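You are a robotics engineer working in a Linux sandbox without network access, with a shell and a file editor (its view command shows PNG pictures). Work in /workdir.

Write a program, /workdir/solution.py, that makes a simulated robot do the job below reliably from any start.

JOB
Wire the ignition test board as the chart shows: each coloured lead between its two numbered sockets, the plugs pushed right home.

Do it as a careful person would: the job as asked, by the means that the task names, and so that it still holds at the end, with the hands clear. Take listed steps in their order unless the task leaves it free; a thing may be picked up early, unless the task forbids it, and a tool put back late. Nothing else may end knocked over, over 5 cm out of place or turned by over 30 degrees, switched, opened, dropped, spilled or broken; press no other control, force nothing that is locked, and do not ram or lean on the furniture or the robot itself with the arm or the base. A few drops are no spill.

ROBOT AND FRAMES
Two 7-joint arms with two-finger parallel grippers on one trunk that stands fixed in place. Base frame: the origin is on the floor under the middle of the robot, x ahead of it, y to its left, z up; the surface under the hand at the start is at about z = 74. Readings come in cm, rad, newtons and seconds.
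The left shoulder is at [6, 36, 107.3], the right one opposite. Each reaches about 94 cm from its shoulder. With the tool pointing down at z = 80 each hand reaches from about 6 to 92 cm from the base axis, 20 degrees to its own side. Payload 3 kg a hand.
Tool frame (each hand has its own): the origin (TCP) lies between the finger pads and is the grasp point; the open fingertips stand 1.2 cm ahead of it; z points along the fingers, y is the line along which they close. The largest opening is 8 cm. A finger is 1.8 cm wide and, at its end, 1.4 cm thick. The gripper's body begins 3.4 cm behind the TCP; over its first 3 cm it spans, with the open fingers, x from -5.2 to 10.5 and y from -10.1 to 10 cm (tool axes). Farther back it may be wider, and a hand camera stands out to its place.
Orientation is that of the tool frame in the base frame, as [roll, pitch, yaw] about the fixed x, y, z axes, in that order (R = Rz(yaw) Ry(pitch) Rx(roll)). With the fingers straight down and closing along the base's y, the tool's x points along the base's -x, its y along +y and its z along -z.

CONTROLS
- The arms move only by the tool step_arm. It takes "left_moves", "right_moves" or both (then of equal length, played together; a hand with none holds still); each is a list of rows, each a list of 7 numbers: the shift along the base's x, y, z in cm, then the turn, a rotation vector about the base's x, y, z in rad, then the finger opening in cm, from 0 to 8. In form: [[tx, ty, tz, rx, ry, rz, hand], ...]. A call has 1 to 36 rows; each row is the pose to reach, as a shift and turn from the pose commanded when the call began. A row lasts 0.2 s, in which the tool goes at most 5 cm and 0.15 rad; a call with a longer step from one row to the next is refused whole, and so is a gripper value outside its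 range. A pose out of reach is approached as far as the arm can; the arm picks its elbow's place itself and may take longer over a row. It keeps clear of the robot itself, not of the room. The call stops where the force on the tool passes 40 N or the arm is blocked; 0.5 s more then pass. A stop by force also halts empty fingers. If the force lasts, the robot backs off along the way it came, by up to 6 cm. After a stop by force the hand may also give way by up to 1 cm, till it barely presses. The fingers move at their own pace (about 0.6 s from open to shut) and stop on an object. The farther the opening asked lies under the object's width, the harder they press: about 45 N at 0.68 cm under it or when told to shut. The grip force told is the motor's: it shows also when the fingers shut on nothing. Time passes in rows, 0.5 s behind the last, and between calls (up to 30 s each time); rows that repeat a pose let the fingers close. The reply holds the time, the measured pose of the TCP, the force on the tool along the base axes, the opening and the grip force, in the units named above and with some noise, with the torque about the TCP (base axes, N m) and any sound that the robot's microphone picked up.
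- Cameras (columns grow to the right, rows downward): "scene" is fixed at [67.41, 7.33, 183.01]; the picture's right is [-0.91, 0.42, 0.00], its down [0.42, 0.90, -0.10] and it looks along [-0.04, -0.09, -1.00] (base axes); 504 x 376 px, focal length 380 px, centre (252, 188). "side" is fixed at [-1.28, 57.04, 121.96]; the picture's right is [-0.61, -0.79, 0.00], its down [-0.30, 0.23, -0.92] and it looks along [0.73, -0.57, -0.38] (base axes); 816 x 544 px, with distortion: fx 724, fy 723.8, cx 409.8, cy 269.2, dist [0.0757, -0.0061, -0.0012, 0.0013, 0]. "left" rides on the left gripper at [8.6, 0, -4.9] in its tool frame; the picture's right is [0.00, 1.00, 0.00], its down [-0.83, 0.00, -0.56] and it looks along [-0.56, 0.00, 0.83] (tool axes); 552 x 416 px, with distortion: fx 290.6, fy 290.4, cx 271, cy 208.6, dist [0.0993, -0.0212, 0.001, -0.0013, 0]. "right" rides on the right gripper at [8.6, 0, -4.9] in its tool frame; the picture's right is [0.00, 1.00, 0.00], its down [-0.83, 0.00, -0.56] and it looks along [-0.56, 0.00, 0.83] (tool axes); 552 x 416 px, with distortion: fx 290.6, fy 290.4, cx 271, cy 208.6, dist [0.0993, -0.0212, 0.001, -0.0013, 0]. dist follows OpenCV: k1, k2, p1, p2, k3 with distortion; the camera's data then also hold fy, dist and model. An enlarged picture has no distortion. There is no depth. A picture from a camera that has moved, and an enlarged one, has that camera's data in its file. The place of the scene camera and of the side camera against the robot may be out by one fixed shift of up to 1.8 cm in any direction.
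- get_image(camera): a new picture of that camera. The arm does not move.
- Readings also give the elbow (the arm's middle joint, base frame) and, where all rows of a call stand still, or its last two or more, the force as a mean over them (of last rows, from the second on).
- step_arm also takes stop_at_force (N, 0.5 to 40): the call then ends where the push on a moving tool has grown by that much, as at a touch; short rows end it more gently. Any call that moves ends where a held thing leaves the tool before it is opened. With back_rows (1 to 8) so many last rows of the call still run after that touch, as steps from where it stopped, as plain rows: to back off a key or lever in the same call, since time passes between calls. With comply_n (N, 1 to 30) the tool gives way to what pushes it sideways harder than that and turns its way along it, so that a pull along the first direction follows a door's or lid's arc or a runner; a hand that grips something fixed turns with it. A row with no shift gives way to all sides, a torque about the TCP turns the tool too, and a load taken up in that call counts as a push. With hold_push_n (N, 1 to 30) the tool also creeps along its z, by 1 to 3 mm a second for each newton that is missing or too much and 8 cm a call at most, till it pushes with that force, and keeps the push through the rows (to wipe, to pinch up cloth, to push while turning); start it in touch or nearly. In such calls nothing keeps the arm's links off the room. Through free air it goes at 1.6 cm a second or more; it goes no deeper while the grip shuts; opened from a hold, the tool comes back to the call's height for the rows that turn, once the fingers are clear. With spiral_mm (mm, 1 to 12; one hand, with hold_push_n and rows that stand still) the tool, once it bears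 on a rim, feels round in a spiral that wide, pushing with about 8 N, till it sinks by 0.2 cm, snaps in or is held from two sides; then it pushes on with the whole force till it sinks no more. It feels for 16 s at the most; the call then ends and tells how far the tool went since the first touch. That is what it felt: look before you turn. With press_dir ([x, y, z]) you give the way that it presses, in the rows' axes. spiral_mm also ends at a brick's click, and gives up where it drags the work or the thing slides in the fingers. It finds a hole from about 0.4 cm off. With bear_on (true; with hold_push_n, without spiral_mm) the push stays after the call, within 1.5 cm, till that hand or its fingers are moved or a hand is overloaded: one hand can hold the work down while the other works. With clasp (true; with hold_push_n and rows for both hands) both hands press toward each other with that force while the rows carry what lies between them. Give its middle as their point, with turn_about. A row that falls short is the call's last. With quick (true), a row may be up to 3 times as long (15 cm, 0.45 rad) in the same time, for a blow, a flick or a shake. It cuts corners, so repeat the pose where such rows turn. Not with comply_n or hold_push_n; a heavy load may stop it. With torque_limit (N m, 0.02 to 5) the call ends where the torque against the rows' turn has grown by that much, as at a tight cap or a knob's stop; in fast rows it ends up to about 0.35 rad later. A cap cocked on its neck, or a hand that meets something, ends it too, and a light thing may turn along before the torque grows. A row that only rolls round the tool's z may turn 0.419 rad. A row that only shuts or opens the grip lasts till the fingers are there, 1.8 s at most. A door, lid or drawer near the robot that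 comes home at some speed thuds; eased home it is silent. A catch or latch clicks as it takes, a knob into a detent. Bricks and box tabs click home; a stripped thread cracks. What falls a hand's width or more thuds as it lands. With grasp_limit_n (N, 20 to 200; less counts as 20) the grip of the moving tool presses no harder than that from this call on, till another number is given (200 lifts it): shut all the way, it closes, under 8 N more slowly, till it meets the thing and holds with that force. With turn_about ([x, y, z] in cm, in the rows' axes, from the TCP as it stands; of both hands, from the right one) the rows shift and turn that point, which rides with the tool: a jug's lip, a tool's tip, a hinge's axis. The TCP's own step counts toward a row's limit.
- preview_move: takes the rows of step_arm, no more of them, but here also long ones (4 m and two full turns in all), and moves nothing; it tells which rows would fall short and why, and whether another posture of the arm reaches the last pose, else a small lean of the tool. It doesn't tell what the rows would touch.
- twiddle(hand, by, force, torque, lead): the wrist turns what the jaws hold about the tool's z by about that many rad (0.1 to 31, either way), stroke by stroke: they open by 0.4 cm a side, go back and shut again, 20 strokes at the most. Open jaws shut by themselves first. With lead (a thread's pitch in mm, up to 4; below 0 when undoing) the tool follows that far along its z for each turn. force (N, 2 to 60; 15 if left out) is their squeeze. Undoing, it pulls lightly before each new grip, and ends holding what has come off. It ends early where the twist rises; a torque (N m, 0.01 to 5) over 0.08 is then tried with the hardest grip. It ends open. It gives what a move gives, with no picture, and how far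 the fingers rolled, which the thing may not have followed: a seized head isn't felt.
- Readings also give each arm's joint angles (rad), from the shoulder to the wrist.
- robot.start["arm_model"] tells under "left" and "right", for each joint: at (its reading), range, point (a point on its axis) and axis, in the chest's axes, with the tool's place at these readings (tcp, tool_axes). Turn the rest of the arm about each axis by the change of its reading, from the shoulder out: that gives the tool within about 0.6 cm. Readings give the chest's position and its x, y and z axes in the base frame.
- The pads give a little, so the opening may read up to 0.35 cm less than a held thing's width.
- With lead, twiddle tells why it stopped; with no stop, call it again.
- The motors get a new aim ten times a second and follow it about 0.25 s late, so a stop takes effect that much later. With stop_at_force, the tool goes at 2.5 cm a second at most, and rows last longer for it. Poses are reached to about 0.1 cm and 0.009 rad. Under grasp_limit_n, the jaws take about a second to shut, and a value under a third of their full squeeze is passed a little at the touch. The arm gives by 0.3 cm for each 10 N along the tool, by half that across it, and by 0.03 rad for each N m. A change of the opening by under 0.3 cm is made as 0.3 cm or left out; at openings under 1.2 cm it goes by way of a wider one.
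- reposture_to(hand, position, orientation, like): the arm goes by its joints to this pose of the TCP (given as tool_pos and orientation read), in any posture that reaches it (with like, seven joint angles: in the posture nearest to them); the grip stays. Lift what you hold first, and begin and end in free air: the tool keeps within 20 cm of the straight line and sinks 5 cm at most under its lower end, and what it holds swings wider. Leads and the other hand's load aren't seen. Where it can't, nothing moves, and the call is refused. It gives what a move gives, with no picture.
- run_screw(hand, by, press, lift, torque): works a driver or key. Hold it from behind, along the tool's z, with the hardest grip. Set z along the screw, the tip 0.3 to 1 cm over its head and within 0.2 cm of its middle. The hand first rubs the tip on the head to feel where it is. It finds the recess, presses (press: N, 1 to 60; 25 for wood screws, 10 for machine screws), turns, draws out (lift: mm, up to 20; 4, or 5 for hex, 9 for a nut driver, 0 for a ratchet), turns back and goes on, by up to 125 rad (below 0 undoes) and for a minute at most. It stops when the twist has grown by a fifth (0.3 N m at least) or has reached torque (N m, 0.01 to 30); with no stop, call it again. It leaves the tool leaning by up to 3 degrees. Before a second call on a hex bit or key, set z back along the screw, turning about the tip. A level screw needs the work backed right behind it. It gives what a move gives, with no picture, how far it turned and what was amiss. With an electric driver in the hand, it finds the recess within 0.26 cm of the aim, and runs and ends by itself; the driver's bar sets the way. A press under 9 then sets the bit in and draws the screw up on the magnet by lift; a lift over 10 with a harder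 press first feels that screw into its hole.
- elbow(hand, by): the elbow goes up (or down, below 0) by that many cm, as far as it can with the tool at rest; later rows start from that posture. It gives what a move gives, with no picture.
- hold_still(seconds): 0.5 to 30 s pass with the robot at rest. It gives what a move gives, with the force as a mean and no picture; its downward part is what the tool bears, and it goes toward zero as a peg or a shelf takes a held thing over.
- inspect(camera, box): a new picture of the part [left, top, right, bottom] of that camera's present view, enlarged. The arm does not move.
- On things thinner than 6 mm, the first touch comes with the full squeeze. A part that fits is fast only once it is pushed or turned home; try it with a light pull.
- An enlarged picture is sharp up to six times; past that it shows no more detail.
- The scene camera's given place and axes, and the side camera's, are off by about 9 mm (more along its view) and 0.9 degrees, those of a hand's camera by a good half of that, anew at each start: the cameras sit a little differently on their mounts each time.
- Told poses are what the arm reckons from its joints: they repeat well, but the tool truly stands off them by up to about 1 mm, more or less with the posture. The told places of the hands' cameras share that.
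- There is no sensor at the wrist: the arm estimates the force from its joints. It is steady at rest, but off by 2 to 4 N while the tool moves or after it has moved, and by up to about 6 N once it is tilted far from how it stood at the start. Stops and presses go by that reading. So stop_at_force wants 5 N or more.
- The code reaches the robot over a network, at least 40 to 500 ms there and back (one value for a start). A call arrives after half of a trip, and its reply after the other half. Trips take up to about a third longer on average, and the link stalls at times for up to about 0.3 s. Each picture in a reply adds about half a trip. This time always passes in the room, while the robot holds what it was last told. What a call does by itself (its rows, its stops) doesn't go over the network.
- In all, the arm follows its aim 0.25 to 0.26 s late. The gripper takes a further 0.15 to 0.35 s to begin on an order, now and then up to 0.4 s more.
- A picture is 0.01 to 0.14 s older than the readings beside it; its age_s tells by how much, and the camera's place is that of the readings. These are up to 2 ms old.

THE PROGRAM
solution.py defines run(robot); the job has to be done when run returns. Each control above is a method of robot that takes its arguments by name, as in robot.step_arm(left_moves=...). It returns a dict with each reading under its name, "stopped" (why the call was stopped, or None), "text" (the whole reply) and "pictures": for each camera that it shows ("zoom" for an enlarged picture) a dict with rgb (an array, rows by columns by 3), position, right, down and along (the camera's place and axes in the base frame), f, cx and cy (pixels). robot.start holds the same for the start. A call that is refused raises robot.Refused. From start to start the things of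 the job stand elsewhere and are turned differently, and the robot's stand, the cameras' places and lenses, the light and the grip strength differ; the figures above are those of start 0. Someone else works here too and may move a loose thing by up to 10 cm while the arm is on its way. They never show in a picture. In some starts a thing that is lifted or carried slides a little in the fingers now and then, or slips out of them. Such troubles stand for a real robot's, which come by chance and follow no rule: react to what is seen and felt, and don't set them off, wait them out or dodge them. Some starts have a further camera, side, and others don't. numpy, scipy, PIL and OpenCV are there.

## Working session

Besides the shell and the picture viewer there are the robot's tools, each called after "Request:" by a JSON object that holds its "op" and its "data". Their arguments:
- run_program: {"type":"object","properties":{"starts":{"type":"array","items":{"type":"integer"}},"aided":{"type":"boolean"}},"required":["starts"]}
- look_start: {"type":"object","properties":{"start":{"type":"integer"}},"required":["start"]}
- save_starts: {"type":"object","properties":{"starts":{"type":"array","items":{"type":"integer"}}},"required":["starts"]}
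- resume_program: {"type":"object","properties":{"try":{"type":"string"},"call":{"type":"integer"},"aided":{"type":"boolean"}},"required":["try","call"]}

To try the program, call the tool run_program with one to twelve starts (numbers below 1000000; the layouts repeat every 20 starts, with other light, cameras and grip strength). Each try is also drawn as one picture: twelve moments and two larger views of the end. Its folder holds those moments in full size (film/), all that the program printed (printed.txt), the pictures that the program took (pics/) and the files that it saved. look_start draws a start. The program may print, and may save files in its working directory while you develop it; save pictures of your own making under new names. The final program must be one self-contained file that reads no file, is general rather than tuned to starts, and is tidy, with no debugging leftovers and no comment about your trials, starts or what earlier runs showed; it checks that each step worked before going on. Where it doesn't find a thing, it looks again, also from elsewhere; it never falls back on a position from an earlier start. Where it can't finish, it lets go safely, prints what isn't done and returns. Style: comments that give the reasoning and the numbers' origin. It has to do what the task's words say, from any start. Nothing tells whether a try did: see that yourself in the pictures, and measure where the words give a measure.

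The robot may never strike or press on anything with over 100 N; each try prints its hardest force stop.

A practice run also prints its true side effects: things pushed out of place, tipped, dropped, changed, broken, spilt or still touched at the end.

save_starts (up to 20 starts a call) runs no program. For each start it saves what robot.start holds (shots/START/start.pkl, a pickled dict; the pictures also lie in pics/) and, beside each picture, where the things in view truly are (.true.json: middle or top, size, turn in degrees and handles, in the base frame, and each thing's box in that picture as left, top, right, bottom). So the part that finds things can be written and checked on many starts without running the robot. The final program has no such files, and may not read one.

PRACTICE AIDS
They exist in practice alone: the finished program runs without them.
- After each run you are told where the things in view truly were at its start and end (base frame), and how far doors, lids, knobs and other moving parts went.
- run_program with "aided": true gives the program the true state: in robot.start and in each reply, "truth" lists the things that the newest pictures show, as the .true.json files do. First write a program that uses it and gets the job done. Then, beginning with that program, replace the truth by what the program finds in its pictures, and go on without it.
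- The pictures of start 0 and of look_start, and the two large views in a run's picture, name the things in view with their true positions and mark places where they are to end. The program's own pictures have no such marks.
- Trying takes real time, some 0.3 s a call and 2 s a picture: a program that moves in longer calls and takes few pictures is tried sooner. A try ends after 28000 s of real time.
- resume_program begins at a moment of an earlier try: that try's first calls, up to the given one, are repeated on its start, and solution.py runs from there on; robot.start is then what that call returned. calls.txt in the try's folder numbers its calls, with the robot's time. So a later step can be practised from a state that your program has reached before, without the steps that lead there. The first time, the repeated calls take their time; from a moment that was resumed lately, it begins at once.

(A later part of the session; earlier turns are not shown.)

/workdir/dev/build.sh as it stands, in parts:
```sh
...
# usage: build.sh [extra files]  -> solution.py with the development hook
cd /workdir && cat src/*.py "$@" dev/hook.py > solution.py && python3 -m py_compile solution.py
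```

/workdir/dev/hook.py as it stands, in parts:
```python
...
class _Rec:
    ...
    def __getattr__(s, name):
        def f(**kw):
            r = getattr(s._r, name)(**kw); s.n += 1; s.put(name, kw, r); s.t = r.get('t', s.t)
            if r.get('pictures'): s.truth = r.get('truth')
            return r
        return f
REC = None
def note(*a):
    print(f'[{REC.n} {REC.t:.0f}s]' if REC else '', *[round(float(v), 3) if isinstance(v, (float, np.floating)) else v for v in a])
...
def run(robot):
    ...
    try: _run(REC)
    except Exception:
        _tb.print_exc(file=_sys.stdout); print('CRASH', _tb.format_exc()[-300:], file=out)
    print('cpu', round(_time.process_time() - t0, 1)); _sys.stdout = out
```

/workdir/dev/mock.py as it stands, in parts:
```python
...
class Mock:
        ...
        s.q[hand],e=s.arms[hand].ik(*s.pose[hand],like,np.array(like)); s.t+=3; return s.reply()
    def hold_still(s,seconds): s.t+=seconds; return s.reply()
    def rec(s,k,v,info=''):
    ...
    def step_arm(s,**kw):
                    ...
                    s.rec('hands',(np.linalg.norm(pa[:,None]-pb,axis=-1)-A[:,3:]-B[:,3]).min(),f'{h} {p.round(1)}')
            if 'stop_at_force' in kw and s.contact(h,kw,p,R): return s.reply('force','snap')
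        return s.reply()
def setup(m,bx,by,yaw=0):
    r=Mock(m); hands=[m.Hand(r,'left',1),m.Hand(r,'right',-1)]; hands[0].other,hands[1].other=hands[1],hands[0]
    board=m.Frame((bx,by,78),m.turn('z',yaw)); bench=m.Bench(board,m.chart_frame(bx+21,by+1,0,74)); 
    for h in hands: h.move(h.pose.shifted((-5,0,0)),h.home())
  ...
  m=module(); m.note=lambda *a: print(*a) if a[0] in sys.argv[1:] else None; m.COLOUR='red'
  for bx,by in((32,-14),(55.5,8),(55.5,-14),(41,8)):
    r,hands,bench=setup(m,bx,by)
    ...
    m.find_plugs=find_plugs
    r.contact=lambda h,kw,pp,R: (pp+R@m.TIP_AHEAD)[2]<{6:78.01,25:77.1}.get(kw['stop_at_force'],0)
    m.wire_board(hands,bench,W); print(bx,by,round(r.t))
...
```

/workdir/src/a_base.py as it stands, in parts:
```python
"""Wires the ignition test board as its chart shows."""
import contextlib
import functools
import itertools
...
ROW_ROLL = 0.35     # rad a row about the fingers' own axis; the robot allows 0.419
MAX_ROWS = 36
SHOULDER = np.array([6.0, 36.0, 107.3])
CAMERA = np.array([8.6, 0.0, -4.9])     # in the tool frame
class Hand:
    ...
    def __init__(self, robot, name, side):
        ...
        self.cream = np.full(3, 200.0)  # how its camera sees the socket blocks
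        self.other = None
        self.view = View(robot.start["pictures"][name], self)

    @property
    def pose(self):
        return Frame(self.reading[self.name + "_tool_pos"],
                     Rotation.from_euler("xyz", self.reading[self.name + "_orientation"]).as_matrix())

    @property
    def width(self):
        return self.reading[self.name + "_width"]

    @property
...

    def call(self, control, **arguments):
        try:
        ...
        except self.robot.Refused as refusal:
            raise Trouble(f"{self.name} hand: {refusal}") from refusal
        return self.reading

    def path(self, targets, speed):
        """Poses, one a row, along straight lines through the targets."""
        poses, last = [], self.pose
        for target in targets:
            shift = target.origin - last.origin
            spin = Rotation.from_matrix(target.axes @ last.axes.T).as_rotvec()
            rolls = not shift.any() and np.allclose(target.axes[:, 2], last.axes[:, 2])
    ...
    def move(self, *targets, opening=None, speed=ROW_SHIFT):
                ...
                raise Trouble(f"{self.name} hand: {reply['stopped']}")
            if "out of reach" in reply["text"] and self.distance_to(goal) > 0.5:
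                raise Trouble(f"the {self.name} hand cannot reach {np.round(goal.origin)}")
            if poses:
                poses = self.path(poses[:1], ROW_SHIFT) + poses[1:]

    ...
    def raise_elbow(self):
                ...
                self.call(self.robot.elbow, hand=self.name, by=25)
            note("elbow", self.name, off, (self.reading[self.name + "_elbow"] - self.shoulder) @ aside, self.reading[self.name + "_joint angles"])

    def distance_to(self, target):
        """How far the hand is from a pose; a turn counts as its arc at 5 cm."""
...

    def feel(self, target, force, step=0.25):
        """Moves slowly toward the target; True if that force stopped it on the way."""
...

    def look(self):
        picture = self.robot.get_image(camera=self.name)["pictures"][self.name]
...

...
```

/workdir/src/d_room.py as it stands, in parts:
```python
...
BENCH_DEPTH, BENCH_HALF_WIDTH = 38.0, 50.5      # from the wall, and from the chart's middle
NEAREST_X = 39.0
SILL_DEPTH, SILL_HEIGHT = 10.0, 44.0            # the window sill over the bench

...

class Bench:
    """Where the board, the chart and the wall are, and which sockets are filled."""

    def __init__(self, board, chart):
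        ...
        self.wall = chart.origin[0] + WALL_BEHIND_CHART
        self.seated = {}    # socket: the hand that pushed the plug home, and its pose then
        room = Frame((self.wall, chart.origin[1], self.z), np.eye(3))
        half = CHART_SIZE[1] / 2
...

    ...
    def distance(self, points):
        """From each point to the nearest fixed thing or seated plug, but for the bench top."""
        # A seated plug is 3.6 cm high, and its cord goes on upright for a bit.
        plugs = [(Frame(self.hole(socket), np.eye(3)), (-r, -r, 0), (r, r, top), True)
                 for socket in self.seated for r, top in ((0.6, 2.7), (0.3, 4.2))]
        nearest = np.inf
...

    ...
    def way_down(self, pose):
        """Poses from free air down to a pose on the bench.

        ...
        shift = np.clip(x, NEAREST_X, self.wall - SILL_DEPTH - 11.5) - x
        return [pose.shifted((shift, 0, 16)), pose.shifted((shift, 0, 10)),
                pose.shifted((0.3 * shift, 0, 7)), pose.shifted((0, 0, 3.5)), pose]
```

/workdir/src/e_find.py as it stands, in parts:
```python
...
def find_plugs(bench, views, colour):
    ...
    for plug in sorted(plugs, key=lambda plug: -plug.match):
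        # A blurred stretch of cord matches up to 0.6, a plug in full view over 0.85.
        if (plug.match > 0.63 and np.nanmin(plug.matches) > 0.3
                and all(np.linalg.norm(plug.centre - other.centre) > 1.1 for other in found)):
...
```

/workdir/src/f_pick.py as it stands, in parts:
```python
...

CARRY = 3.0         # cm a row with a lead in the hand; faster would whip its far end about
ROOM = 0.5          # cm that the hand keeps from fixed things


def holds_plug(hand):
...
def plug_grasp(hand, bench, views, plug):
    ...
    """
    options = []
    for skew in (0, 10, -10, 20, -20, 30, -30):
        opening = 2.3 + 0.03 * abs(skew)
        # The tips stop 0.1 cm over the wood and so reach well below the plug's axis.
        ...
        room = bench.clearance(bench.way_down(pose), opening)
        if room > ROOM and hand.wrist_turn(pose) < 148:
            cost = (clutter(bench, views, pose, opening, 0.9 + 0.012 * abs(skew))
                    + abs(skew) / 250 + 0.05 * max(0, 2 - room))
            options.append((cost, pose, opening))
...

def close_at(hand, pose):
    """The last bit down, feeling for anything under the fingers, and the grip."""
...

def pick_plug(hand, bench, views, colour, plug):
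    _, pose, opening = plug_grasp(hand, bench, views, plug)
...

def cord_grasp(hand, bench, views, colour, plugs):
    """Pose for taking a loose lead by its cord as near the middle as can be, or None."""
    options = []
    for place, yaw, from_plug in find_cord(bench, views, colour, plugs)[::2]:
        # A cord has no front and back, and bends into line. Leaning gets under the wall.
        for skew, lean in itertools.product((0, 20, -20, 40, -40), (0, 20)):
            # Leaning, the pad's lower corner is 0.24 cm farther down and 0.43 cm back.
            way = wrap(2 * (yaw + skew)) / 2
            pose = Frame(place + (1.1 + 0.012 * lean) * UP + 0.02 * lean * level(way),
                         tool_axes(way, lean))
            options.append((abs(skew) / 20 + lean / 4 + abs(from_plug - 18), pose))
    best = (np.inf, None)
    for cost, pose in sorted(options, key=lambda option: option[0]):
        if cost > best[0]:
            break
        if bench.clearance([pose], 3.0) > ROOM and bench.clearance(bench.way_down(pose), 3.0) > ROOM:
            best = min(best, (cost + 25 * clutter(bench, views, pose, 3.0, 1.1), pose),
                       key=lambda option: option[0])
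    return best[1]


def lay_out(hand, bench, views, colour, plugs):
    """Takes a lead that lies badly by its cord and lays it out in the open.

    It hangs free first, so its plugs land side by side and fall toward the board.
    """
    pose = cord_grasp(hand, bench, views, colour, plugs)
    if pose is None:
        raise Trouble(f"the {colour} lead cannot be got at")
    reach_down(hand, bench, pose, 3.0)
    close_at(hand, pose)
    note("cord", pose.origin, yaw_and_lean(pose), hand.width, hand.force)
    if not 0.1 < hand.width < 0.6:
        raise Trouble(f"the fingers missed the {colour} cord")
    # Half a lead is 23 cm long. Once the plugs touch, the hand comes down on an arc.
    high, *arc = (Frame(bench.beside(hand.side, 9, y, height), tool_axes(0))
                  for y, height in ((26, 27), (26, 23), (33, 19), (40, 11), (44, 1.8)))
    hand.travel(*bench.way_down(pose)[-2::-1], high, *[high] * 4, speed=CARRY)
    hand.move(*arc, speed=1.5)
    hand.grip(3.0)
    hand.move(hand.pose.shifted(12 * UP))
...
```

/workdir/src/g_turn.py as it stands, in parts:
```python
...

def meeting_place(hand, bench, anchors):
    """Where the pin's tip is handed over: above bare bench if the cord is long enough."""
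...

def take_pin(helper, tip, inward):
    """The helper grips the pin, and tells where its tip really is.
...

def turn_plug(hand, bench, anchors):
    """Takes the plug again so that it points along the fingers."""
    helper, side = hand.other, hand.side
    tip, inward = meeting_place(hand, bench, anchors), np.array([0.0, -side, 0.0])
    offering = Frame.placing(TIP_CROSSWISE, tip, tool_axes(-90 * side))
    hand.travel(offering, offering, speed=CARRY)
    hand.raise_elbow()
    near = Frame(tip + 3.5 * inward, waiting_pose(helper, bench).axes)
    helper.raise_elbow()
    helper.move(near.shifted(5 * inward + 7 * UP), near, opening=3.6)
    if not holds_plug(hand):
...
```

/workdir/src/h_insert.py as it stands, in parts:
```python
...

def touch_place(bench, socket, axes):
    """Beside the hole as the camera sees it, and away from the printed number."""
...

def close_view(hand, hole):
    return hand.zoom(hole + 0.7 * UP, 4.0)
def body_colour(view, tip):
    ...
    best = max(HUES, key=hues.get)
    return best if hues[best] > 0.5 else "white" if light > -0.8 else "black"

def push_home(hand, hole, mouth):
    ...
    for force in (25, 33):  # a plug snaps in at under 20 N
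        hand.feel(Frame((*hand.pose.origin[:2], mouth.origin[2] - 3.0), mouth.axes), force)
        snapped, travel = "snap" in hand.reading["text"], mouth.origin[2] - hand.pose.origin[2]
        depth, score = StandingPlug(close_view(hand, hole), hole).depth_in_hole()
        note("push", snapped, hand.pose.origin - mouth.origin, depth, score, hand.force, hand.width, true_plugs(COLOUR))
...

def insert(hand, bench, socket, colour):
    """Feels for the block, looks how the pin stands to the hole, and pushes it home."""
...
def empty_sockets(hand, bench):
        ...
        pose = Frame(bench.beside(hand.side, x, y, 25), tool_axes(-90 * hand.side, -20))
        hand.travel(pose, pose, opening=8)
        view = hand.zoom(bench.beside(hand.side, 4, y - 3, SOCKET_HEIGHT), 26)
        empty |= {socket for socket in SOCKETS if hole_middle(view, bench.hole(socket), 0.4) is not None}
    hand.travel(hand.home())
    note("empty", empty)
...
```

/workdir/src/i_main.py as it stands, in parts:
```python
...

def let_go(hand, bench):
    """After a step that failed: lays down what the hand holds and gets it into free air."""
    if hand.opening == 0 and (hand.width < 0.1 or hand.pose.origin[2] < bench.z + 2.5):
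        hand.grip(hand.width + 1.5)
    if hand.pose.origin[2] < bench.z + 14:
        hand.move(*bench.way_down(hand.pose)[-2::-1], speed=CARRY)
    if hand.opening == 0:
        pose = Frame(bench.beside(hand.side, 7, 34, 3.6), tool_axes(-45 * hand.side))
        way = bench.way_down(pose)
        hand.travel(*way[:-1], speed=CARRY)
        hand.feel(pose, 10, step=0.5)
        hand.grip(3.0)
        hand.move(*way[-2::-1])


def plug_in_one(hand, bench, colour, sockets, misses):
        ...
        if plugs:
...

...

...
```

View /workdir/v/a.png

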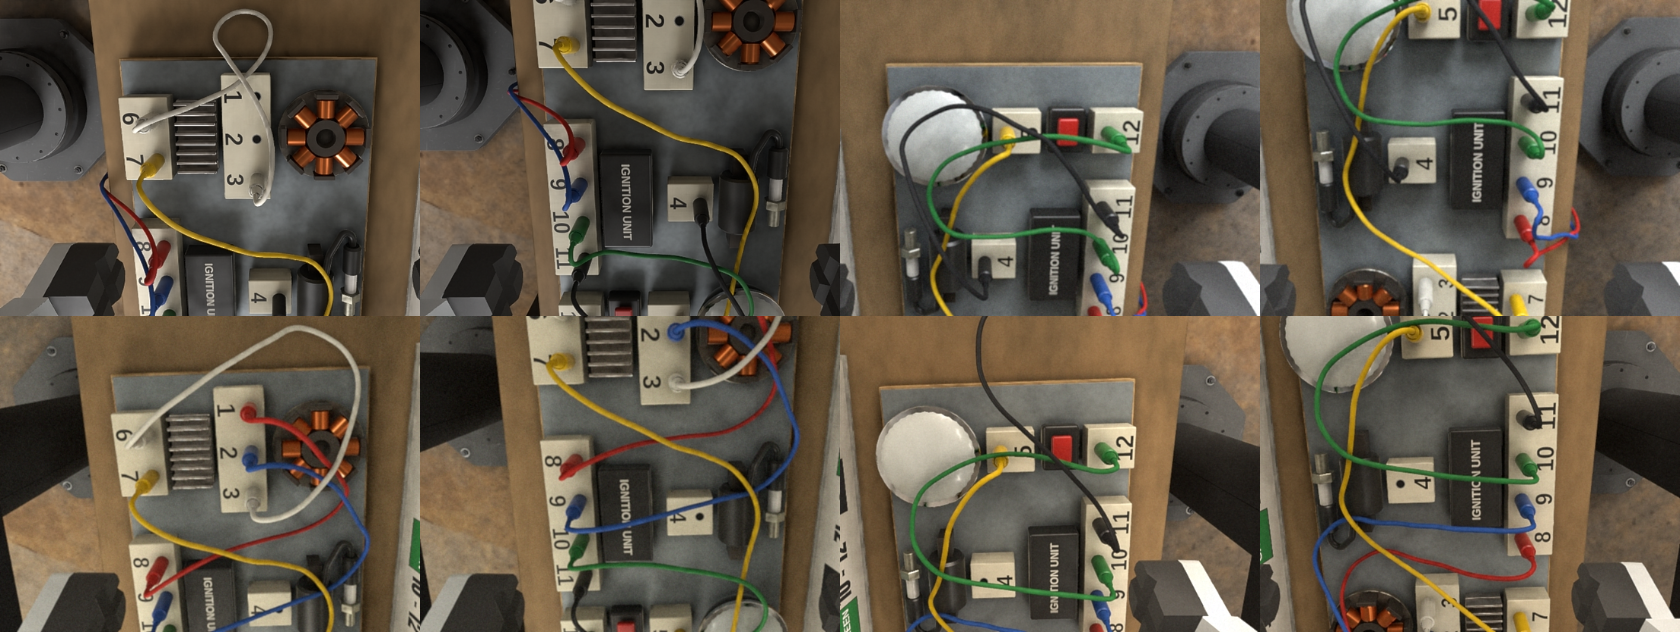

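```bash
cd /workdir && cp -r src dev/src_013 && python3 - <<'EOF'
def sub(f, old, new):
    s=open(f).read(); assert s.count(old)==1, (f, old[:60], s.count(old)); open(f,'w').write(s.replace(old,new))
def between(f, a, b, new):
    s=open(f).read(); i=s.index(a); j=s.index(b,i) if b else len(s); open(f,'w').write(s[:i]+new+s[j:])

f='src/a_base.py'
sub(f,"import contextlib\n","import collections\nimport contextlib\n")
sub(f,"        self.other = None\n","        self.other = None\n        self.heard_pop = False          # the sound of a plug that leaves its socket\n")
sub(f,'''    def call(self, control''','''    @property
    def joints(self):
        return self.reading[self.name + "_joint angles"]

    def heard(self, sound):
        return any(line.startswith("heard") and sound in line
                   for line in self.reading["text"].splitlines())

    def call(self, control''')
sub(f,'''from refusal
        return self.reading''','''from refusal
        if self.heard("pop"):
            self.heard_pop = True
            note("POP", self.pose.origin, self.width)
        return self.reading

    def check_reached(self, goal):
        if "out of reach" in self.reading["text"] and self.distance_to(goal) > 0.5:
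            raise Trouble(f"the {self.name} hand cannot reach {np.round(goal.origin)}")''')
sub(f,'''            if "out of reach" in reply["text"] and self.distance_to(goal) > 0.5:
                raise Trouble(f"the {self.name} hand cannot reach {np.round(goal.origin)}")
''','''            self.check_reached(goal)
''')
between(f,"    def feel(self","    def look(self",'''    def feel(self, *targets, force, step=0.5):
        """Moves slowly through the targets; True if that force stopped it on the way."""
        poses = self.path(targets, step)[:MAX_ROWS]
        reply = self.call(self.robot.step_arm, stop_at_force=force,
                          **{self.name + "_moves": self.rows(poses)})
        if not reply["stopped"]:
            self.check_reached(poses[-1])
        return bool(reply["stopped"])

''')
sub(f,'''self.reading[self.name + "_joint angles"])

''','''self.joints)

    def unwind(self, y, limit):
        """Turns the first and third joints back if they have crept against each other.

        They do that whenever the upper arm passes the vertical, and in the end they run
        into their stops. The cure is safest where the upper arm stands upright, since the
        tool then stays put. By the arm's model that is 43.3 cm from the shoulder and
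        18.3 cm below it.
        """
        if abs(self.joints[2]) > limit:
            note("unwind", self.name, self.joints)
            aside = y - self.shoulder[1]
            pose = Frame(self.shoulder + (np.sqrt(43.3 ** 2 - aside ** 2), aside, -18.3), tool_axes(0))
            (self.travel if abs(self.pose.axes[2, 1]) < 0.5 else self.move)(
                pose.shifted((-3, 0, 5)), pose, speed=CARRY)
            with contextlib.suppress(Trouble):
                self.call(self.robot.elbow, hand=self.name, by=25)
            note("raised", self.joints)
            with contextlib.suppress(Trouble):
                first, _, third, *rest = self.joints
                self.call(self.robot.reposture_to, hand=self.name,
                          position=self.reading[self.name + "_tool_pos"],
                          orientation=self.reading[self.name + "_orientation"],
                          like=[float(np.angle(np.exp(1j * (first + third)))), 0.0, 0.0, *rest])
            note("unwound", self.joints, self.distance_to(pose))

''')
sub(f,"MAX_ROWS = 36\n","CARRY = 3.0         # cm a row with a lead in the hand; faster would whip its far end about\nMAX_ROWS = 36\n")

f='src/d_room.py'
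sub(f,'''        self.seated = {}    # socket: the hand that pushed the plug home, and its pose then
''','''        # High up, the hand has to stay out from under the sill; it is 11.5 cm from its middle.
        self.farthest_x = self.wall - SILL_DEPTH - 11.5
        self.seated = {}    # socket: Seat
''')
sub(f,'''class Bench:''','''# A plug that is home: who put it there, and where that hand saw the hole.
Seat = collections.namedtuple("Seat", "hand colour hole")


class Bench:''')
sub(f,'''        # A seated plug is 3.6 cm high, and its cord goes on upright for a bit.
''','''        # A seated plug has a body and a boot; the cord above them gives way.
''')
sub(f,"((0.6, 2.7), (0.3, 4.2))","((0.6, 2.7), (0.3, 3.5))")
between(f,'''        """Poses from free air down to a pose on the bench.''',"        return [pose.shifted((shift, 0, 16))",'''        """Poses from free air down to a pose on the bench."""
        x = pose.origin[0]
        shift = np.clip(x, NEAREST_X, self.farthest_x) - x
''')
sub(f,"NEAREST_X = 39.0\n","NEAREST_X = 39.0                                # nearer, a raised arm folds up too tightly\n")

f='src/e_find.py'
sub(f,'''        hand.travel(pose, pose, opening=8)
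        if not views:
            hand.raise_elbow()
''','''        hand.travel(pose, pose)
        if not views:
            hand.grip(8)    # only here, so that anything caught in the fingers falls on bare wood
            hand.raise_elbow()
''')
sub(f,"        # A blurred stretch of cord matches up to 0.6, a plug in full view over 0.85.\n        if (plug.match > 0.63","        # A stretch of cord matches up to 0.64, a plug in one view 0.77 and in both over 0.85.\n        if (plug.match > 0.66")

f='src/f_pick.py'
sub(f,"CARRY = 3.0         # cm a row with a lead in the hand; faster would whip its far end about\n","")
sub(f,'''    options = []
    for skew in (0, 10, -10''','''    options = []
    reach = np.linalg.norm((plug.centre - hand.shoulder)[:2])   # the arm folds down to 28 cm
    for skew in (0, 10, -10''')
sub(f,"if room > ROOM and hand.wrist_turn(pose) < 148:","if room > ROOM and reach > 28 and hand.wrist_turn(pose) < 148:")
sub(f,"+ abs(skew) / 250 + 0.05 * max(0, 2 - room))","+ abs(skew) / 250 + 0.05 * max(0, 2 - room) + 0.02 * max(0, 38 - reach))")
between(f,"def close_at(","def pick_plug",'''def close_at(hand, pose, press=0.0):
    """The last bit down, feeling for anything under the fingers, and the grip."""
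    hand.move(pose.shifted(1.6 * UP))
    if (hand.feel(pose.shifted(-press * UP), force=8 if press else 14, step=0.3 if press else 0.5)
            and hand.pose.origin[2] > pose.origin[2] + 0.55):
        raise Trouble("something is under the fingers")
    hand.grip(0)


''')
between(f,"def cord_grasp(",None,'''def cord_grasp(hand, bench, views, colour, plugs):
    """Pose and opening for taking a loose lead by its cord, or None."""
    options = []
    for place, yaw, from_plug in find_cord(bench, views, colour, plugs)[::2]:
        # A cord has no front and back, and bends into line. Leaning gets nearer the wall.
        for skew, lean in itertools.product((0, 20, -20, 40, -40, 55, -55), (0, 10, 18)):
            # For each degree of lean, the pad's lower corner goes 0.012 cm down and 0.02 cm back.
            way = wrap(2 * (yaw + skew)) / 2
            pose = Frame(place + (1.1 + 0.012 * lean) * UP + 0.02 * lean * level(way),
                         tool_axes(way, lean))
            # Held in the middle (18 cm from the boots), the lead would land plug on plug.
            cost = (skew / 30) ** 2 + (lean / 7) ** 2 + max(3 - from_plug, 0, from_plug - 13)
            options.append((cost, pose, 3.0 + (skew / 35) ** 2))
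    best = (np.inf, None)
    for cost, pose, opening in sorted(options, key=lambda option: option[0]):
        if cost > best[0]:
            break
        if (bench.clearance([pose], opening) > ROOM
                and bench.clearance(bench.way_down(pose), opening) > ROOM):
            cost += 25 * clutter(bench, views, pose, opening, opening / 2 - 0.4)
            best = min(best, (cost, (pose, opening)), key=lambda option: option[0])
    note("cord grasp", best[0], best[1] and (bench.wall - best[1][0].origin[0], best[1][1]))
    return best[1]


def lay_out(hand, bench, views, colour, plugs):
    """Takes a lead that lies badly by its cord and lays it out in the open."""
    grasp = cord_grasp(hand, bench, views, colour, plugs)
    if grasp is None:
        raise Trouble(f"the {colour} lead cannot be got at")
    pose, opening = grasp
    reach_down(hand, bench, pose, opening)
    close_at(hand, pose, press=0.4)     # the tips have to be on the wood for so thin a thing
    note("cord", pose.origin, yaw_and_lean(pose), hand.pose.origin[2], hand.width, hand.force)
    if not 0.1 < hand.width < 0.6:
        raise Trouble(f"the fingers missed the {colour} cord")
    # Half a lead is 23 cm long. Once a plug touches, the hand comes down on an arc, so
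    # that the plug falls over with its pin toward the board.
    high, *arc = (Frame(bench.beside(hand.side, 10, y, height), tool_axes(0))
                  for y, height in ((28, 27), (28, 23), (34, 18), (40, 10), (44, 1.8)))
    hand.travel(*bench.way_down(pose)[-2::-1], high, *[high] * 4, speed=CARRY)
    hand.move(*arc, speed=1.5)
    hand.grip(3.0)
    hand.move(hand.pose.shifted(16 * UP))


def landing_place(hand, bench, views, colour):
    """Bare wood where a lead's far plug can wait, well away from the board and the edges."""
    def cost(x):
        points = bench.beside(hand.side, x, 40, 0.3) + grid(np.arange(-4, 4.1, 0.25), np.arange(-6, 6.1, 0.25))
        free = [view.sample(view.tints["wood"] + view.tints[colour], points) for view in views]
        return 1 - np.minimum(np.nan_to_num(np.fmax.reduce(free), nan=1), 1).mean() + 0.008 * abs(x - 11)

    x = min(np.arange(6, 14.1, 0.5), key=cost)
    note("landing", x, cost(x))
    return bench.beside(hand.side, x, 42, 0)


def land_far_end(hand, bench, landing, over):
    """Trails the hanging far plug onto `landing` on the way to the pose `over`.

    The cord arches out of the fingers and hangs 4 cm from them, on the side away from
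    the camera. Drawn out straight, it has no slack that could roll the plug about.
    """
    high = Frame(landing - 4 * level(yaw_and_lean(over)[0]) + HANGING * UP, over.axes)
    high.origin[0] = min(high.origin[0], bench.farthest_x)
    upright = Frame((hand.pose.origin + high.origin) / 2, tool_axes(45 * hand.side, -10))
    hand.travel(upright, *[high] * 10, speed=2.0)   # the pause lets the swing die
    if not holds_plug(hand):
        raise Trouble("the plug slipped out")
    hand.travel(over, speed=1.5)
''')
sub(f,"ROOM = 0.5          # cm that the hand keeps from fixed things\n","ROOM = 0.5          # cm that the hand keeps from fixed things\nHANGING = 44.0      # cm over the bench; the far plug hangs 39 cm under the one that is held\n")

f='src/g_turn.py'
between(f,"def meeting_place(","def take_pin",'''def meeting_place(hand, bench, anchor):
    """Where the pin's tip is handed over: just beside the board, over the bench's middle.

    A lead that is not plugged in yet hangs free, as slack would push its far end away.
    """
    if anchor is None:
        place = bench.beside(hand.side, 12, 20, HANGING)
    else:
        place = bench.beside(hand.side, 9, min(20, (anchor - bench.board.origin)[1] * hand.side + 13), 22)
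    # The helper's wrist is 21 cm behind its fingers and reaches 69 cm with ease.
    _, y, z = place - (0, 21 * hand.side, 0) - hand.other.shoulder
    reach = SHOULDER[0] + np.sqrt(max(69 ** 2 - y * y - z * z, 34 ** 2))
    place[0] = min(place[0], reach, bench.farthest_x - 0.5)
    return place


def over_the_cords(pose, helper, bench):
    """A pose a little back along the helper's fingers, and high enough to cross the board."""
    return pose.shifted((0, 5 * helper.side, max(0, bench.z + 29 - pose.origin[2])))


def withdraw(helper, bench):
    """The helper lets go, backs off along its fingers, and waits."""
    waiting = waiting_pose(helper, bench)
    if helper.distance_to(waiting) > 1:
        helper.grip(3.6)
        back = helper.pose.shifted((0, 3 * helper.side, 0))
        helper.move(back, over_the_cords(back, helper, bench), waiting)


''')
sub(f,"def turn_plug(hand, bench, anchors):","def turn_plug(hand, bench, anchor):")
sub(f,"meeting_place(hand, bench, anchors), np","meeting_place(hand, bench, anchor), np")
sub(f,'''    hand.travel(offering, offering, speed=CARRY)
''','''    rise = hand.pose.shifted(0.6 * (offering.origin - hand.pose.origin) * UP)
    hand.travel(rise, offering, offering, speed=CARRY)
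''')
sub(f,"helper.move(near.shifted(5 * inward + 7 * UP), near, opening=3.6)","helper.move(over_the_cords(near, helper, bench), near, opening=3.6)")

f='src/h_insert.py'
between(f,"def touch_place(","def close_view",'''def way_off(pose):
    """Poses that take the open fingers off a seated plug.

    Its cord bends away from the camera and may lie over a pad, where a straight lift
    would hook it. So the fingers back out toward the camera's side.
    """
    back = -level(yaw_and_lean(pose)[0])
    return [pose.shifted(out * back + up * UP) for out, up in ((1.3, 0.8), (2.6, 2.5), (3.2, 12))]


def stances(hand, bench, socket, lean, tip, far_end):
    """The poses from which the hand can fill a socket and see its hole, the best first.

    In each, the pin stands on the block beside the hole, clear of the printed number.
    """
    hole, options = bench.hole(socket), []
    for yaw, side in itertools.product(range(-180, 180, 10), (-1, 1)):
        axes = tool_axes(yaw, lean)
        home = Frame.placing(tip, hole - PIN_LENGTH * UP, axes)
        off_number = side * axes[:, 1] @ bench.board.axes[:, 0]
        if off_number < -0.4 or hand.wrist_turn(home) > 128:
            continue
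        beside = Frame.placing(tip, hole + side * ASIDE * axes[:, 1], axes)
        sight = np.linspace(hole, beside.to_base(CAMERA), 20)[3:]
        room = min(bench.clearance([home, *way_off(home)], 1.9), bench.clearance([beside], 1.2),
                   bench.distance(sight).min())
        if room > 0.15:
            # The cord leaves on the side away from the camera. Outward keeps it off the other
            # sockets, and more than a quarter turn to its far end winds it round a finger.
            winding = abs(wrap(yaw - heading(far_end - hole)))
            options.append((abs(wrap(yaw - 35 * hand.side)) / 90 + max(0, winding - 80) / 60
                            - min(room, 0.9) - 0.3 * min(off_number, 0), yaw, beside))
    options.sort(key=lambda option: option[0])
    note("yaws", socket, lean, [(float(round(c, 2)), y) for c, y, _ in options[:4]], len(options))
    if not options:
        raise Trouble(f"there is no room at socket {socket} with the plug held like this")
    return [(yaw, beside) for _, yaw, beside in options]


''')
sub(f,'"white" if light > -0.8 else "black"','"white" if light > -1.4 else "black"')
sub(f,'''mouth.axes), force)
        snapped, travel = "snap" in hand.reading["text"],''','''mouth.axes),
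                  force=force, step=0.25)
        snapped, travel = hand.heard("snap"),''')
between(f,"def insert(",None,'''def leave_plug(hand):
    """Lets go of a seated plug; the force limit is under what pulls one out (8 N)."""
    hand.grip(1.9)
    way = way_off(hand.pose)
    for opening in (3.0, 4.5):
        if not hand.feel(*way, force=6):
            break
        note("CAUGHT", hand.pose.origin - way[0].origin, hand.force)
        if hand.pose.origin[2] > way[1].origin[2] - 0.5:    # over the neighbours by now
            hand.grip(opening)
        way = way[-1:]
    hand.move(way[-1], way[-1].shifted(4 * UP), speed=1.5)


def insert(hand, bench, socket, colour, far_end, hanging):
    """Feels for the block, looks how the pin stands to the hole, and pushes it home.

    `far_end` is where the lead's other plug is, or where it is to land if it is `hanging`.
    """
    hole, lean, tip, hidden_from = bench.hole(socket), SLANT, TIP_AHEAD, []
    for attempt in range(6):
        yaw, beside = min(stances(hand, bench, socket, lean, tip, far_end),
                          key=lambda stance: sum(abs(stance[0] - other) < 25 for other in hidden_from))
        over, way = beside.shifted(13 * UP), [beside.shifted(1.2 * UP)] * 2
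        if attempt == 0 and hanging:
            land_far_end(hand, bench, far_end, over)
        elif attempt == 0:  # upright first, or the wrist would swing round toward the chart
            way = [Frame((hand.pose.origin + over.origin) / 2, tool_axes(45 * hand.side, -10)), over] + way
        elif hand.distance_to(beside) > 3:
            way = [hand.pose.shifted(12 * UP), over] + way
        hand.travel(*way, speed=CARRY)
        if not holds_plug(hand):
            raise Trouble("the plug slipped out")
        if not hand.feel(beside.shifted(-1.2 * UP), force=6, step=0.2):
            raise Trouble("the pin did not meet the block")
        touching, view = hand.pose, close_view(hand, hole)
        expected = touching.to_base(tip)
        place, tilt, score = StandingPlug(view, np.array([*expected[:2], hole[2]])).on_block()
        seen = hole_middle(view, hole, 0.5)
        note("tip", None if seen is None else seen - hole, (place - expected) @ turn("z", yaw), expected[2] - hole[2], tilt, score, hand.width, true_plugs(COLOUR))
        hand.move(touching.shifted(0.45 * UP))
        # A good fit scores over 0.55. A touch far too high is on a cord or another plug.
        if score < 0.48 or expected[2] - hole[2] > 0.9 or seen is None and len(hidden_from) < 2:
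            hidden_from.append(yaw)
            continue
        # Another cord may cross in front of the plug, so a wrong colour has to show twice.
        if body_colour(view, place) != colour:
            if hidden_from:
                raise Trouble(f"the plug in the hand is not {colour}")
            hidden_from.append(yaw)
            continue
        tip = touching.to_local(place)
        if abs(tilt) > 3:   # more would jam the pin half way
            lean += tilt
            if not -15 < lean < 25:
                raise Trouble("the plug has turned too far in the fingers")
            continue
        seen = hole if seen is None else seen
        mouth = Frame(touching.origin + seen - place, beside.axes)
        hand.move(mouth.shifted(0.4 * UP), mouth.shifted(0.4 * UP))
        hand.settle(mouth.shifted(0.4 * UP))
        if push_home(hand, seen, mouth):
            bench.seated[socket] = Seat(hand, colour, seen)
            leave_plug(hand)
            return
        hand.move(mouth.shifted(0.6 * UP), speed=0.5)
    raise Trouble(f"the pin did not go into socket {socket}")


def unplug(hand, bench, socket, landing, attempt):
    """Draws a seated plug out, the way it was left, and lifts its lead till that hangs free."""
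    seat = bench.seated.pop(socket)
    try:
        options = stances(hand, bench, socket, SLANT, TIP_AHEAD, landing)
    finally:
        bench.seated[socket] = seat
    _, beside = options[3 * attempt % len(options)]     # a cord may bar one way in
    pose = Frame.placing(TIP_AHEAD, seat.hole - PIN_LENGTH * UP, beside.axes)
    *way, top = way_off(pose)
    hand.travel(top.shifted(5 * UP), top, opening=2.2)
    if not hand.feel(*way[::-1], pose, force=12):
        hand.grip(0)
    note("unplug", hand.width, hand.pose.origin - pose.origin, hand.force)
    if holds_plug(hand) and not hand.feel(pose.shifted(2 * UP), force=28, step=0.25):
        del bench.seated[socket]
        hand.heard_pop = False
        hand.move(Frame((*pose.origin[:2], bench.z + HANGING + 4), pose.axes), speed=2.0)
        return
    hand.heard_pop = True   # it may have been out already, so the sockets want a look
    leave_plug(hand)
    raise Trouble(f"the plug in socket {socket} could not be drawn out")


def check_sockets(hands, bench):
    """Looks at the board from above, and forgets the plugs that are no longer in."""
    views = []
    for hand in hands:
        for x, y in ((7, 32), (9, 14), (7, 5)):
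            pose = Frame(bench.beside(hand.side, x, y, 25), tool_axes(-90 * hand.side, -20))
            hand.travel(pose, pose)
            if y > 20:
                hand.grip(8)    # anything caught in the fingers falls on bare wood
            else:
                views.append(hand.zoom(bench.beside(hand.side, 4, y - 3, SOCKET_HEIGHT), 26))
        hand.travel(hand.home())
        hand.heard_pop = False
    for socket, seat in list(bench.seated.items()):
        hole, hue_seen, hole_seen = bench.hole(socket), [], False
        for view in views:
            body = view.sample(view.rgb, np.linspace(hole + 0.5 * UP, hole + 2.3 * UP, 7))
            if seat.colour in HUES and np.isfinite(body).all():
                hue_seen.append(hue_maps(body / view.hand.cream)[0][seat.colour].mean() > 0.3)
            middle = hole_middle(view, hole, 0.4)
            # A shaded plug can pass for a hole, but it has no bright ring of cream.
            hole_seen |= middle is not None and view.sample(
                view.rgb, middle + 0.6 * AROUND).mean(axis=1).min() > 0.45 * view.hand.cream.mean()
        if hole_seen or hue_seen and not any(hue_seen):
            print(f"The {seat.colour} plug has come out of socket {socket}.")
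            del bench.seated[socket]
    note("checked", sorted(bench.seated))
''')

f='src/i_main.py'
between(f,"def let_go(","def run(",'''def let_go(hand, bench):
    """After a step that failed: lays down a plug that the hand holds, and gets into free air."""
    if hand.opening == 0 and (not holds_plug(hand) or hand.pose.origin[2] < bench.z + 2.5):
        hand.grip(hand.width + 1.2)
    if hand.pose.origin[2] < bench.z + 14:
        hand.move(*bench.way_down(hand.pose)[-2::-1], speed=1.5)
    if abs(yaw_and_lean(hand.pose)[1]) > 30:    # upright first, to keep the wrist off the wall
        hand.travel(Frame(hand.pose.origin, tool_axes(45 * hand.side, -10)))
    if hand.opening == 0:
        pose = Frame(bench.beside(hand.side, 10, 32, 3.4), tool_axes(0))
        way = bench.way_down(pose)
        hand.travel(*way[:-1], speed=CARRY)
        hand.feel(pose, force=10)
        hand.grip(3.0)
        hand.move(*way[-2::-1])


def get_ready(hand, bench):
    """Both arms in a good posture, the helper waiting, and the seated plugs known."""
    helper = hand.other
    if hand.heard_pop or helper.heard_pop:
        helper.move(helper.home())
        check_sockets([hand, helper], bench)
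    for arm in (hand, helper):
        arm.unwind(bench.beside(arm.side, 0, 34, 0)[1], limit=0.7)
    if helper.distance_to(waiting_pose(helper, bench)) > 1:
        helper.move(waiting_pose(helper, bench))


def take_plug(hand, bench, colour, filled, misses):
    """Gets a plug of the lead into the fingers, pointing along them, or lays the lead out.

    Returns None in the second case, else the place of the lead's far end and whether
    that still hangs in the air.
    """
    for again in (False, True):
        views = scan(hand, bench, again)
        plugs = find_plugs(bench, views, colour)[:2 - len(filled)]
        if plugs:
            break
    grasps = sorted((grasp[0] - plug.match / 3, k) for k, plug in enumerate(plugs)
                    if (grasp := plug_grasp(hand, bench, views, plug)))
    note("grasps", grasps, misses)
    landing = landing_place(hand, bench, views, colour)
    if grasps and misses % 3 < 2:
        pick_plug(hand, bench, views, colour, plugs[grasps[misses % len(grasps)][1]])
        hand.unwind(bench.beside(hand.side, 0, 30, 0)[1], limit=1.3)
        anchor = bench.hole(filled[0]) if filled else None
        turn_plug(hand, bench, anchor)
        return (anchor, False) if filled else (landing, True)
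    if filled:      # the loose end is out of reach, but its own cord can fetch it
        unplug(hand, bench, filled[0], landing, misses)
        return landing, True
    return lay_out(hand, bench, views, colour, plugs)


def wire_lead(hand, bench, colour, sockets):
    global COLOUR; COLOUR = colour
    # The socket on the hand's own side first: the loose end then stays beside the board.
    sockets = sorted(sockets, key=lambda socket: -hand.side * SOCKETS[socket][1])
    misses = 0
    for _ in range(9):
        try:
            get_ready(hand, bench)
            filled = [socket for socket in sockets if socket in bench.seated]
            if filled == sockets:
                return
            far_end = take_plug(hand, bench, colour, filled, misses)
            misses = 0
            if far_end is not None:
                socket = next(socket for socket in sockets if socket not in bench.seated)
                insert(hand, bench, socket, colour, *far_end)
        except Trouble as trouble:
            print(f"{colour} lead: {trouble}")
            note("TROUBLE", hand.pose.origin, hand.width)
            misses += 1
            if hand.other.opening == 0 or abs(hand.other.pose.origin[1] - hand.pose.origin[1]) < 30:
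                with contextlib.suppress(Trouble):
                    withdraw(hand.other, bench)
            with contextlib.suppress(Trouble):
                let_go(hand, bench)


def share_leads(hands, bench, wiring):
    """The unfinished leads of each hand.

    The one in the bench's middle comes first: its place is needed for the far plugs.
    """
    todo = [colour for colour, sockets in wiring.items() if not set(sockets) <= set(bench.seated)]
    seen = {}
    for hand in hands:
        views = scan(hand, bench)
        hand.travel(hand.home())
        for colour in todo:
            plugs = find_plugs(bench, views, colour)[:2]
            holders = [seat.hand for seat in bench.seated.values() if seat.colour == colour]
            # Where no plug shows, the side with more of the cord wins.
            weight = (sum(plug.match for plug in plugs) + 10 * (hand in holders)
                      + 1e-4 * len(find_cord(bench, views, colour, [])) * (not plugs))
            if weight >= seen.get(colour, (0,))[0]:
                x = np.mean([plug.centre[0] for plug in plugs] or [bench.wall])
                seen[colour] = weight, hand, abs(x - bench.board.origin[0] - 9)
    return {hand: sorted((colour for colour in todo if seen[colour][1] is hand),
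                         key=lambda colour: seen[colour][2]) for hand in hands}


def wire_board(hands, bench, wiring):
    for _ in range(3):  # later rounds redo what a snagged cord has pulled out
        for hand, colours in share_leads(hands, bench, wiring).items():
            note("share", hand.name, colours)
            for colour in colours:
                wire_lead(hand, bench, colour, wiring[colour])
            hand.other.move(hand.other.home())
            hand.travel(hand.home())
        check_sockets(hands, bench)
        if len(bench.seated) == len(SOCKETS):
            return
    raise Trouble(f"no plug in sockets {sorted(set(SOCKETS) - set(bench.seated))}")


''')
sub('dev/hook.py',"            if r.get('pictures'): s.truth","            if s.t > CAP: raise KeyboardInterrupt\n            if r.get('pictures'): s.truth")
sub('dev/hook.py',"REC = None\n","REC = None; CAP = 1600\n")
sub('dev/hook.py',"    except Exception:\n","    except KeyboardInterrupt: print('CAPPED'); print('CAPPED', file=out)\n    except Exception:\n")
f='dev/mock.py'
sub(f,"return s.reply('force','snap')","return s.reply('force','heard: snap')")
sub(f,"    def hold_still","    def elbow(s,hand,by): return s.reply()\n    def hold_still")
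sub(f,"{6:78.01,25:77.1}.get(kw['stop_at_force'],0)","{6:78.01,25:77.1}.get(kw['stop_at_force'],0) and kw[h+'_moves'][-1][2]<0\n    m.check_sockets=lambda hs,b:[setattr(h,'heard_pop',False) for h in hs]")
sub(f,"((32,-14),(55.5,8),(55.5,-14),(41,8))","((32,-14),(32,8),(55.5,-5),(51,-14),(41,8))")
sub(f,"m.chart_frame(bx+21,by+1,0,74)","m.chart_frame(bx+21.6,by+1,0,74)")
EOF
sh dev/build.sh && time python3 dev/mock.py yaws TROUBLE 2>&1 | cut -c1-150 | head -120
```

```text
yaws 2 12 [(-0.58, 30), (-0.47, 20), (-0.36, 20), (-0.36, 10)] 36
yaws 2 12 [(-0.58, 30), (-0.47, 20), (-0.36, 20), (-0.36, 10)] 36
yaws 2 12 [(-0.58, 30), (-0.47, 20), (-0.36, 20), (-0.36, 10)] 36
yaws 9 12 [(-0.47, 20), (-0.36, 20), (-0.36, 10), (-0.3, 10)] 36
yaws 1 12 [(0.04, 10), (0.16, 0), (0.38, -10), (1.04, -40)] 18
yaws 8 12 [(0.04, 10), (0.1, 0), (0.16, -10), (0.61, -40)] 18
yaws 6 12 [(-0.47, 20), (-0.36, 20), (-0.36, 10), (-0.3, 10)] 35
yaws 3 12 [(0.49, 30), (0.65, 140), (0.89, 10), (1.21, 170)] 8
yaws 12 12 [(-0.45, -20), (-0.36, -10), (-0.35, -20), (-0.3, -10)] 21
yaws 12 12 [(-0.45, -20), (-0.36, -10), (-0.35, -20), (-0.3, -10)] 21
yaws 12 12 [(-0.45, -20), (-0.36, -10), (-0.35, -20), (-0.3, -10)] 21
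yaws 12 12 [(-0.45, -20), (-0.36, -10), (-0.35, -20), (-0.3, -10)] 21
yaws 12 12 [(-0.45, -20), (-0.36, -10), (-0.35, -20), (-0.3, -10)] 21
yaws 10 12 [(0.04, -10), (0.27, 0), (0.49, 10), (1.15, 40)] 18
yaws 5 12 [(-0.16, -10), (-0.11, -10), (-0.07, 0), (-0.07, 0)] 10
yaws 7 12 [(0.04, -10), (0.1, 0), (0.19, 10), (0.84, 40)] 18
yaws 11 12 [(0.04, -10), (0.1, 0), (0.2, 10), (0.86, 40)] 18
yaws 4 12 [(0.98, 0), (0.98, 0), (1.11, -10), (1.16, -10)] 6
32 -14 1139
   ('hands', 'take_pin') (0.67, 'left [ 41.  -33.3  96. ]')
   ('hands', 'turn_plug') (0.91, 'right [ 41.  -36.2  96.7]')
   ('hands', 'withdraw') (1.44, 'left [ 41.  -33.3  96. ]')
   ('ik', 'close_at') (-0.69, 'right [ 52. -42.  77.]')
   ('ik', 'insert') (-0.73, 'right [ 41. -36.  96.]')
   ('ik', 'land_far_end') (-2.32, 'right [ 42. -43. 118.]')
   ('ik', 'leave_plug') (-0.49, 'right [ 29. -26.  96.]')
   ('ik', 'pick_plug') (-0.77, 'right [ 52. -42.  79.]')
   ('ik', 'push_home') (-0.2, 'right [ 32. -27.  80.]')
   ('ik', 'reach_down') (-0.92, 'right [ 43. -42.  91.]')
   ('ik', 'scan') (-0.88, 'right [ 44. -45.  96.]')
   ('ik', 'turn_plug') (-3.33, 'right [ 43. -36. 121.]')
   ('ik', 'unplug') (-1.37, 'right [ 32. -27. 122.]')
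   ('ik', 'unwind') (-0.83, 'right [ 46. -48.  92.]')
   ('ik', 'wire_board') (-0.59, 'right [ 42. -40. 102.]')
   ('joint', 'close_at') (0.0, 'right j6 [ 52. -42.  77.]')
   ('joint', 'insert') (0.0, 'left j7 [40. -2. 82.]')
   ('joint', 'land_far_end') (0.0, 'right j4 [ 35. -36. 102.]')
   ('joint', 'leave_plug') (0.0, 'left j7 [40. -1. 80.]')
   ('joint', 'pick_plug') (0.0, 'right j6 [ 39. -51.  85.]')
   ('joint', 'push_home') (0.0, 'left j7 [40. -1. 81.]')
   ('joint', 'reach_down') (0.0, 'right j6 [ 44. -40.  92.]')
   ('joint', 'scan') (0.0, 'right j5 [ 47. -48.  89.]')
   ('joint', 'turn_plug') (0.0, 'right j6 [ 39. -51.  88.]')
   ('joint', 'unplug') (0.0, 'left j7 [39. -2. 81.]')
   ('joint', 'unwind') (0.0, 'right j6 [ 31. -28.  96.]')
   ('joint', 'wire_board') (0.0, 'right j5 [ 46. -46.  92.]')
   ('room', 'close_at') (1.14, 'left [52.  14.2 75.3]')
   ('room', 'insert') (0.45, 'right [ 40.1 -26.4  80.9]')
   ('room', 'land_far_end') (0.44, 'left [ 42.   13.2 118. ]')
   ('room', 'leave_plug') (0.19, 'left [40.  -4.6 80. ]')
   ('room', 'push_home') (0.45, 'right [ 39.9 -27.2  80. ]')
   ('room', 'reach_down') (1.45, 'left [42.3 15.  91.8]')
   ('room', 'turn_plug') (0.25, 'right [ 44.7 -38.9 114.7]')
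   ('room', 'unplug') (-0.05, 'left [40.  -1.2 80. ]')
yaws 2 12 [(-0.58, 30), (-0.58, 40), (-0.47, 20), (-0.47, 50)] 34
yaws 2 12 [(-0.58, 30), (-0.58, 40), (-0.47, 20), (-0.47, 50)] 34
yaws 2 12 [(-0.58, 30), (-0.58, 40), (-0.47, 20), (-0.47, 50)] 34
yaws 9 12 [(-0.58, 30), (-0.47, 20), (-0.36, 20), (-0.36, 10)] 36
yaws 1 12 [(0.04, 10), (0.16, 0), (0.38, -10), (1.04, -40)] 18
yaws 8 12 [(0.04, 10), (0.1, 0), (0.16, -10), (0.61, -40)] 18
yaws 6 12 [(-0.58, 30), (-0.58, 40), (-0.47, 20), (-0.47, 50)] 36
yaws 3 12 [(-0.18, 50), (0.06, 40), (0.49, 30), (0.89, 10)] 9
yaws 12 12 [(-0.45, -20), (-0.36, -10), (-0.35, -20), (-0.3, -10)] 24
yaws 12 12 [(-0.45, -20), (-0.36, -10), (-0.35, -20), (-0.3, -10)] 24
yaws 12 12 [(-0.45, -20), (-0.36, -10), (-0.35, -20), (-0.3, -10)] 24
yaws 12 12 [(-0.45, -20), (-0.36, -10), (-0.35, -20), (-0.3, -10)] 24
yaws 12 12 [(-0.45, -20), (-0.36, -10), (-0.35, -20), (-0.3, -10)] 24
yaws 10 12 [(0.04, -10), (0.27, 0), (0.49, 10), (1.15, 40)] 18
yaws 5 12 [(-0.16, -10), (-0.11, -10), (-0.07, 0), (-0.07, 0)] 10
yaws 7 12 [(0.04, -10), (0.1, 0), (0.19, 10), (0.84, 40)] 18
yaws 11 12 [(0.04, -10), (0.1, 0), (0.2, 10), (0.86, 40)] 18
yaws 4 12 [(0.98, 0), (0.98, 0), (1.11, -10), (1.16, -10)] 6
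32 8 1094
   ('hands', 'take_pin') (0.67, 'left [ 41.  -11.4  96. ]')
   ('hands', 'turn_plug') (0.91, 'right [ 41.  -14.2  96.7]')
   ('hands', 'withdraw') (1.44, 'left [ 41.  -11.4  96. ]')
   ('ik', 'insert') (-0.15, 'left [32. 22. 88.]')
   ('ik', 'land_far_end') (-0.08, 'left [33. 24. 96.]')
   ('ik', 'leave_plug') (-0.24, 'left [29. 21. 88.]')
   ('ik', 'push_home') (-0.07, 'left [32. 22. 81.]')
   ('ik', 'scan') (-0.07, 'left [30. 22. 96.]')
   ('joint', 'insert') (0.0, 'left j7 [32.  7. 82.]')
   ('joint', 'land_far_end') (0.0, 'left j4 [ 34.  28. 100.]')
   ('joint', 'leave_plug') (0.0, 'left j7 [32.  8. 80.]')
   ('joint', 'pick_plug') (0.05, 'left j4 [36. 36. 81.]')
   ('joint', 'push_home') (0.0, 'left j7 [32.  8. 81.]')
   ('joint', 'reach_down') (0.09, 'left j4 [36. 36. 82.]')
   ('joint', 'scan') (0.0, 'left j4 [30. 22. 96.]')
   ('joint', 'unplug') (0.0, 'right j7 [32. -5. 80.]')
   ('room', 'close_at') (1.14, 'left [52.  36.2 75.3]')
   ('room', 'get_ready') (1.21, 'left [48.4 42.  91.5]')
   ('room', 'insert') (0.45, 'right [40.1 -4.4 80.9]')
   ('room', 'land_far_end') (0.44, 'left [ 42.   35.2 118. ]')
   ('room', 'leave_plug') (0.3, 'left [39.9 24.2 80. ]')
   ('room', 'push_home') (0.45, 'right [39.9 -5.2 80. ]')
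   ('room', 'reach_down') (1.45, 'left [42.3 37.  91.8]')
   ('room', 'turn_plug') (-0.45, 'left [ 49.3  38.  106.8]')
   ('room', 'unplug') (-0.05, 'left [40.  20.8 80. ]')
   ('room', 'unwind') (1.47, 'left [49.3 38.  89. ]')
yaws 2 12 [(-0.58, 30), (-0.58, 40), (-0.47, 20), (-0.47, 50)] 34
yaws 2 12 [(-0.58, 30), (-0.58, 40), (-0.47, 20), (-0.47, 50)] 34
yaws 2 12 [(-0.58, 30), (-0.58, 40), (-0.47, 20), (-0.47, 50)] 34
yaws 9 12 [(-0.58, 30), (-0.58, 40), (-0.47, 20), (-0.36, 20)] 36
yaws 1 12 [(0.04, 10), (0.16, 0), (0.38, -10), (1.04, -40)] 18
yaws 8 12 [(0.04, 10), (0.1, 0), (0.16, -10), (0.61, -40)] 18
yaws 6 12 [(-0.58, 30), (-0.58, 40), (-0.47, 20), (-0.47, 50)] 36
yaws 3 12 [(-0.18, 50), (0.06, 40), (0.49, 30), (0.89, 10)] 9
yaws 12 12 [(-0.45, -20), (-0.36, -10), (-0.35, -20), (-0.3, -10)] 21
yaws 12 12 [(-0.45, -20), (-0.36, -10), (-0.35, -20), (-0.3, -10)] 21
yaws 12 12 [(-0.45, -20), (-0.36, -10), (-0.35, -20), (-0.3, -10)] 21
yaws 12 12 [(-0.45, -20), (-0.36, -10), (-0.35, -20), (-0.3, -10)] 21
yaws 12 12 [(-0.45, -20), (-0.36, -10), (-0.35, -20), (-0.3, -10)] 21
yaws 10 12 [(0.04, -10), (0.27, 0), (0.49, 10), (1.15, 40)] 18
yaws 5 12 [(-0.16, -10), (-0.11, -10), (-0.07, 0), (-0.07, 0)] 10
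yaws 7 12 [(0.04, -10), (0.1, 0), (0.19, 10), (0.84, 40)] 18
yaws 11 12 [(0.04, -10), (0.1, 0), (0.2, 10), (0.86, 40)] 18
yaws 4 12 [(0.98, 0), (0.98, 0), (1.11, -10), (1.16, -10)] 6
55.5 -5 1098
   ('hands', 'take_pin') (0.67, 'left [ 61.2 -24.4  96. ]')
   ('hands', 'turn_plug') (0.91, 'right [ 61.2 -27.2  96.7]')
real	3m10.749s
user	3m9.774s
sys	0m1.033s
```

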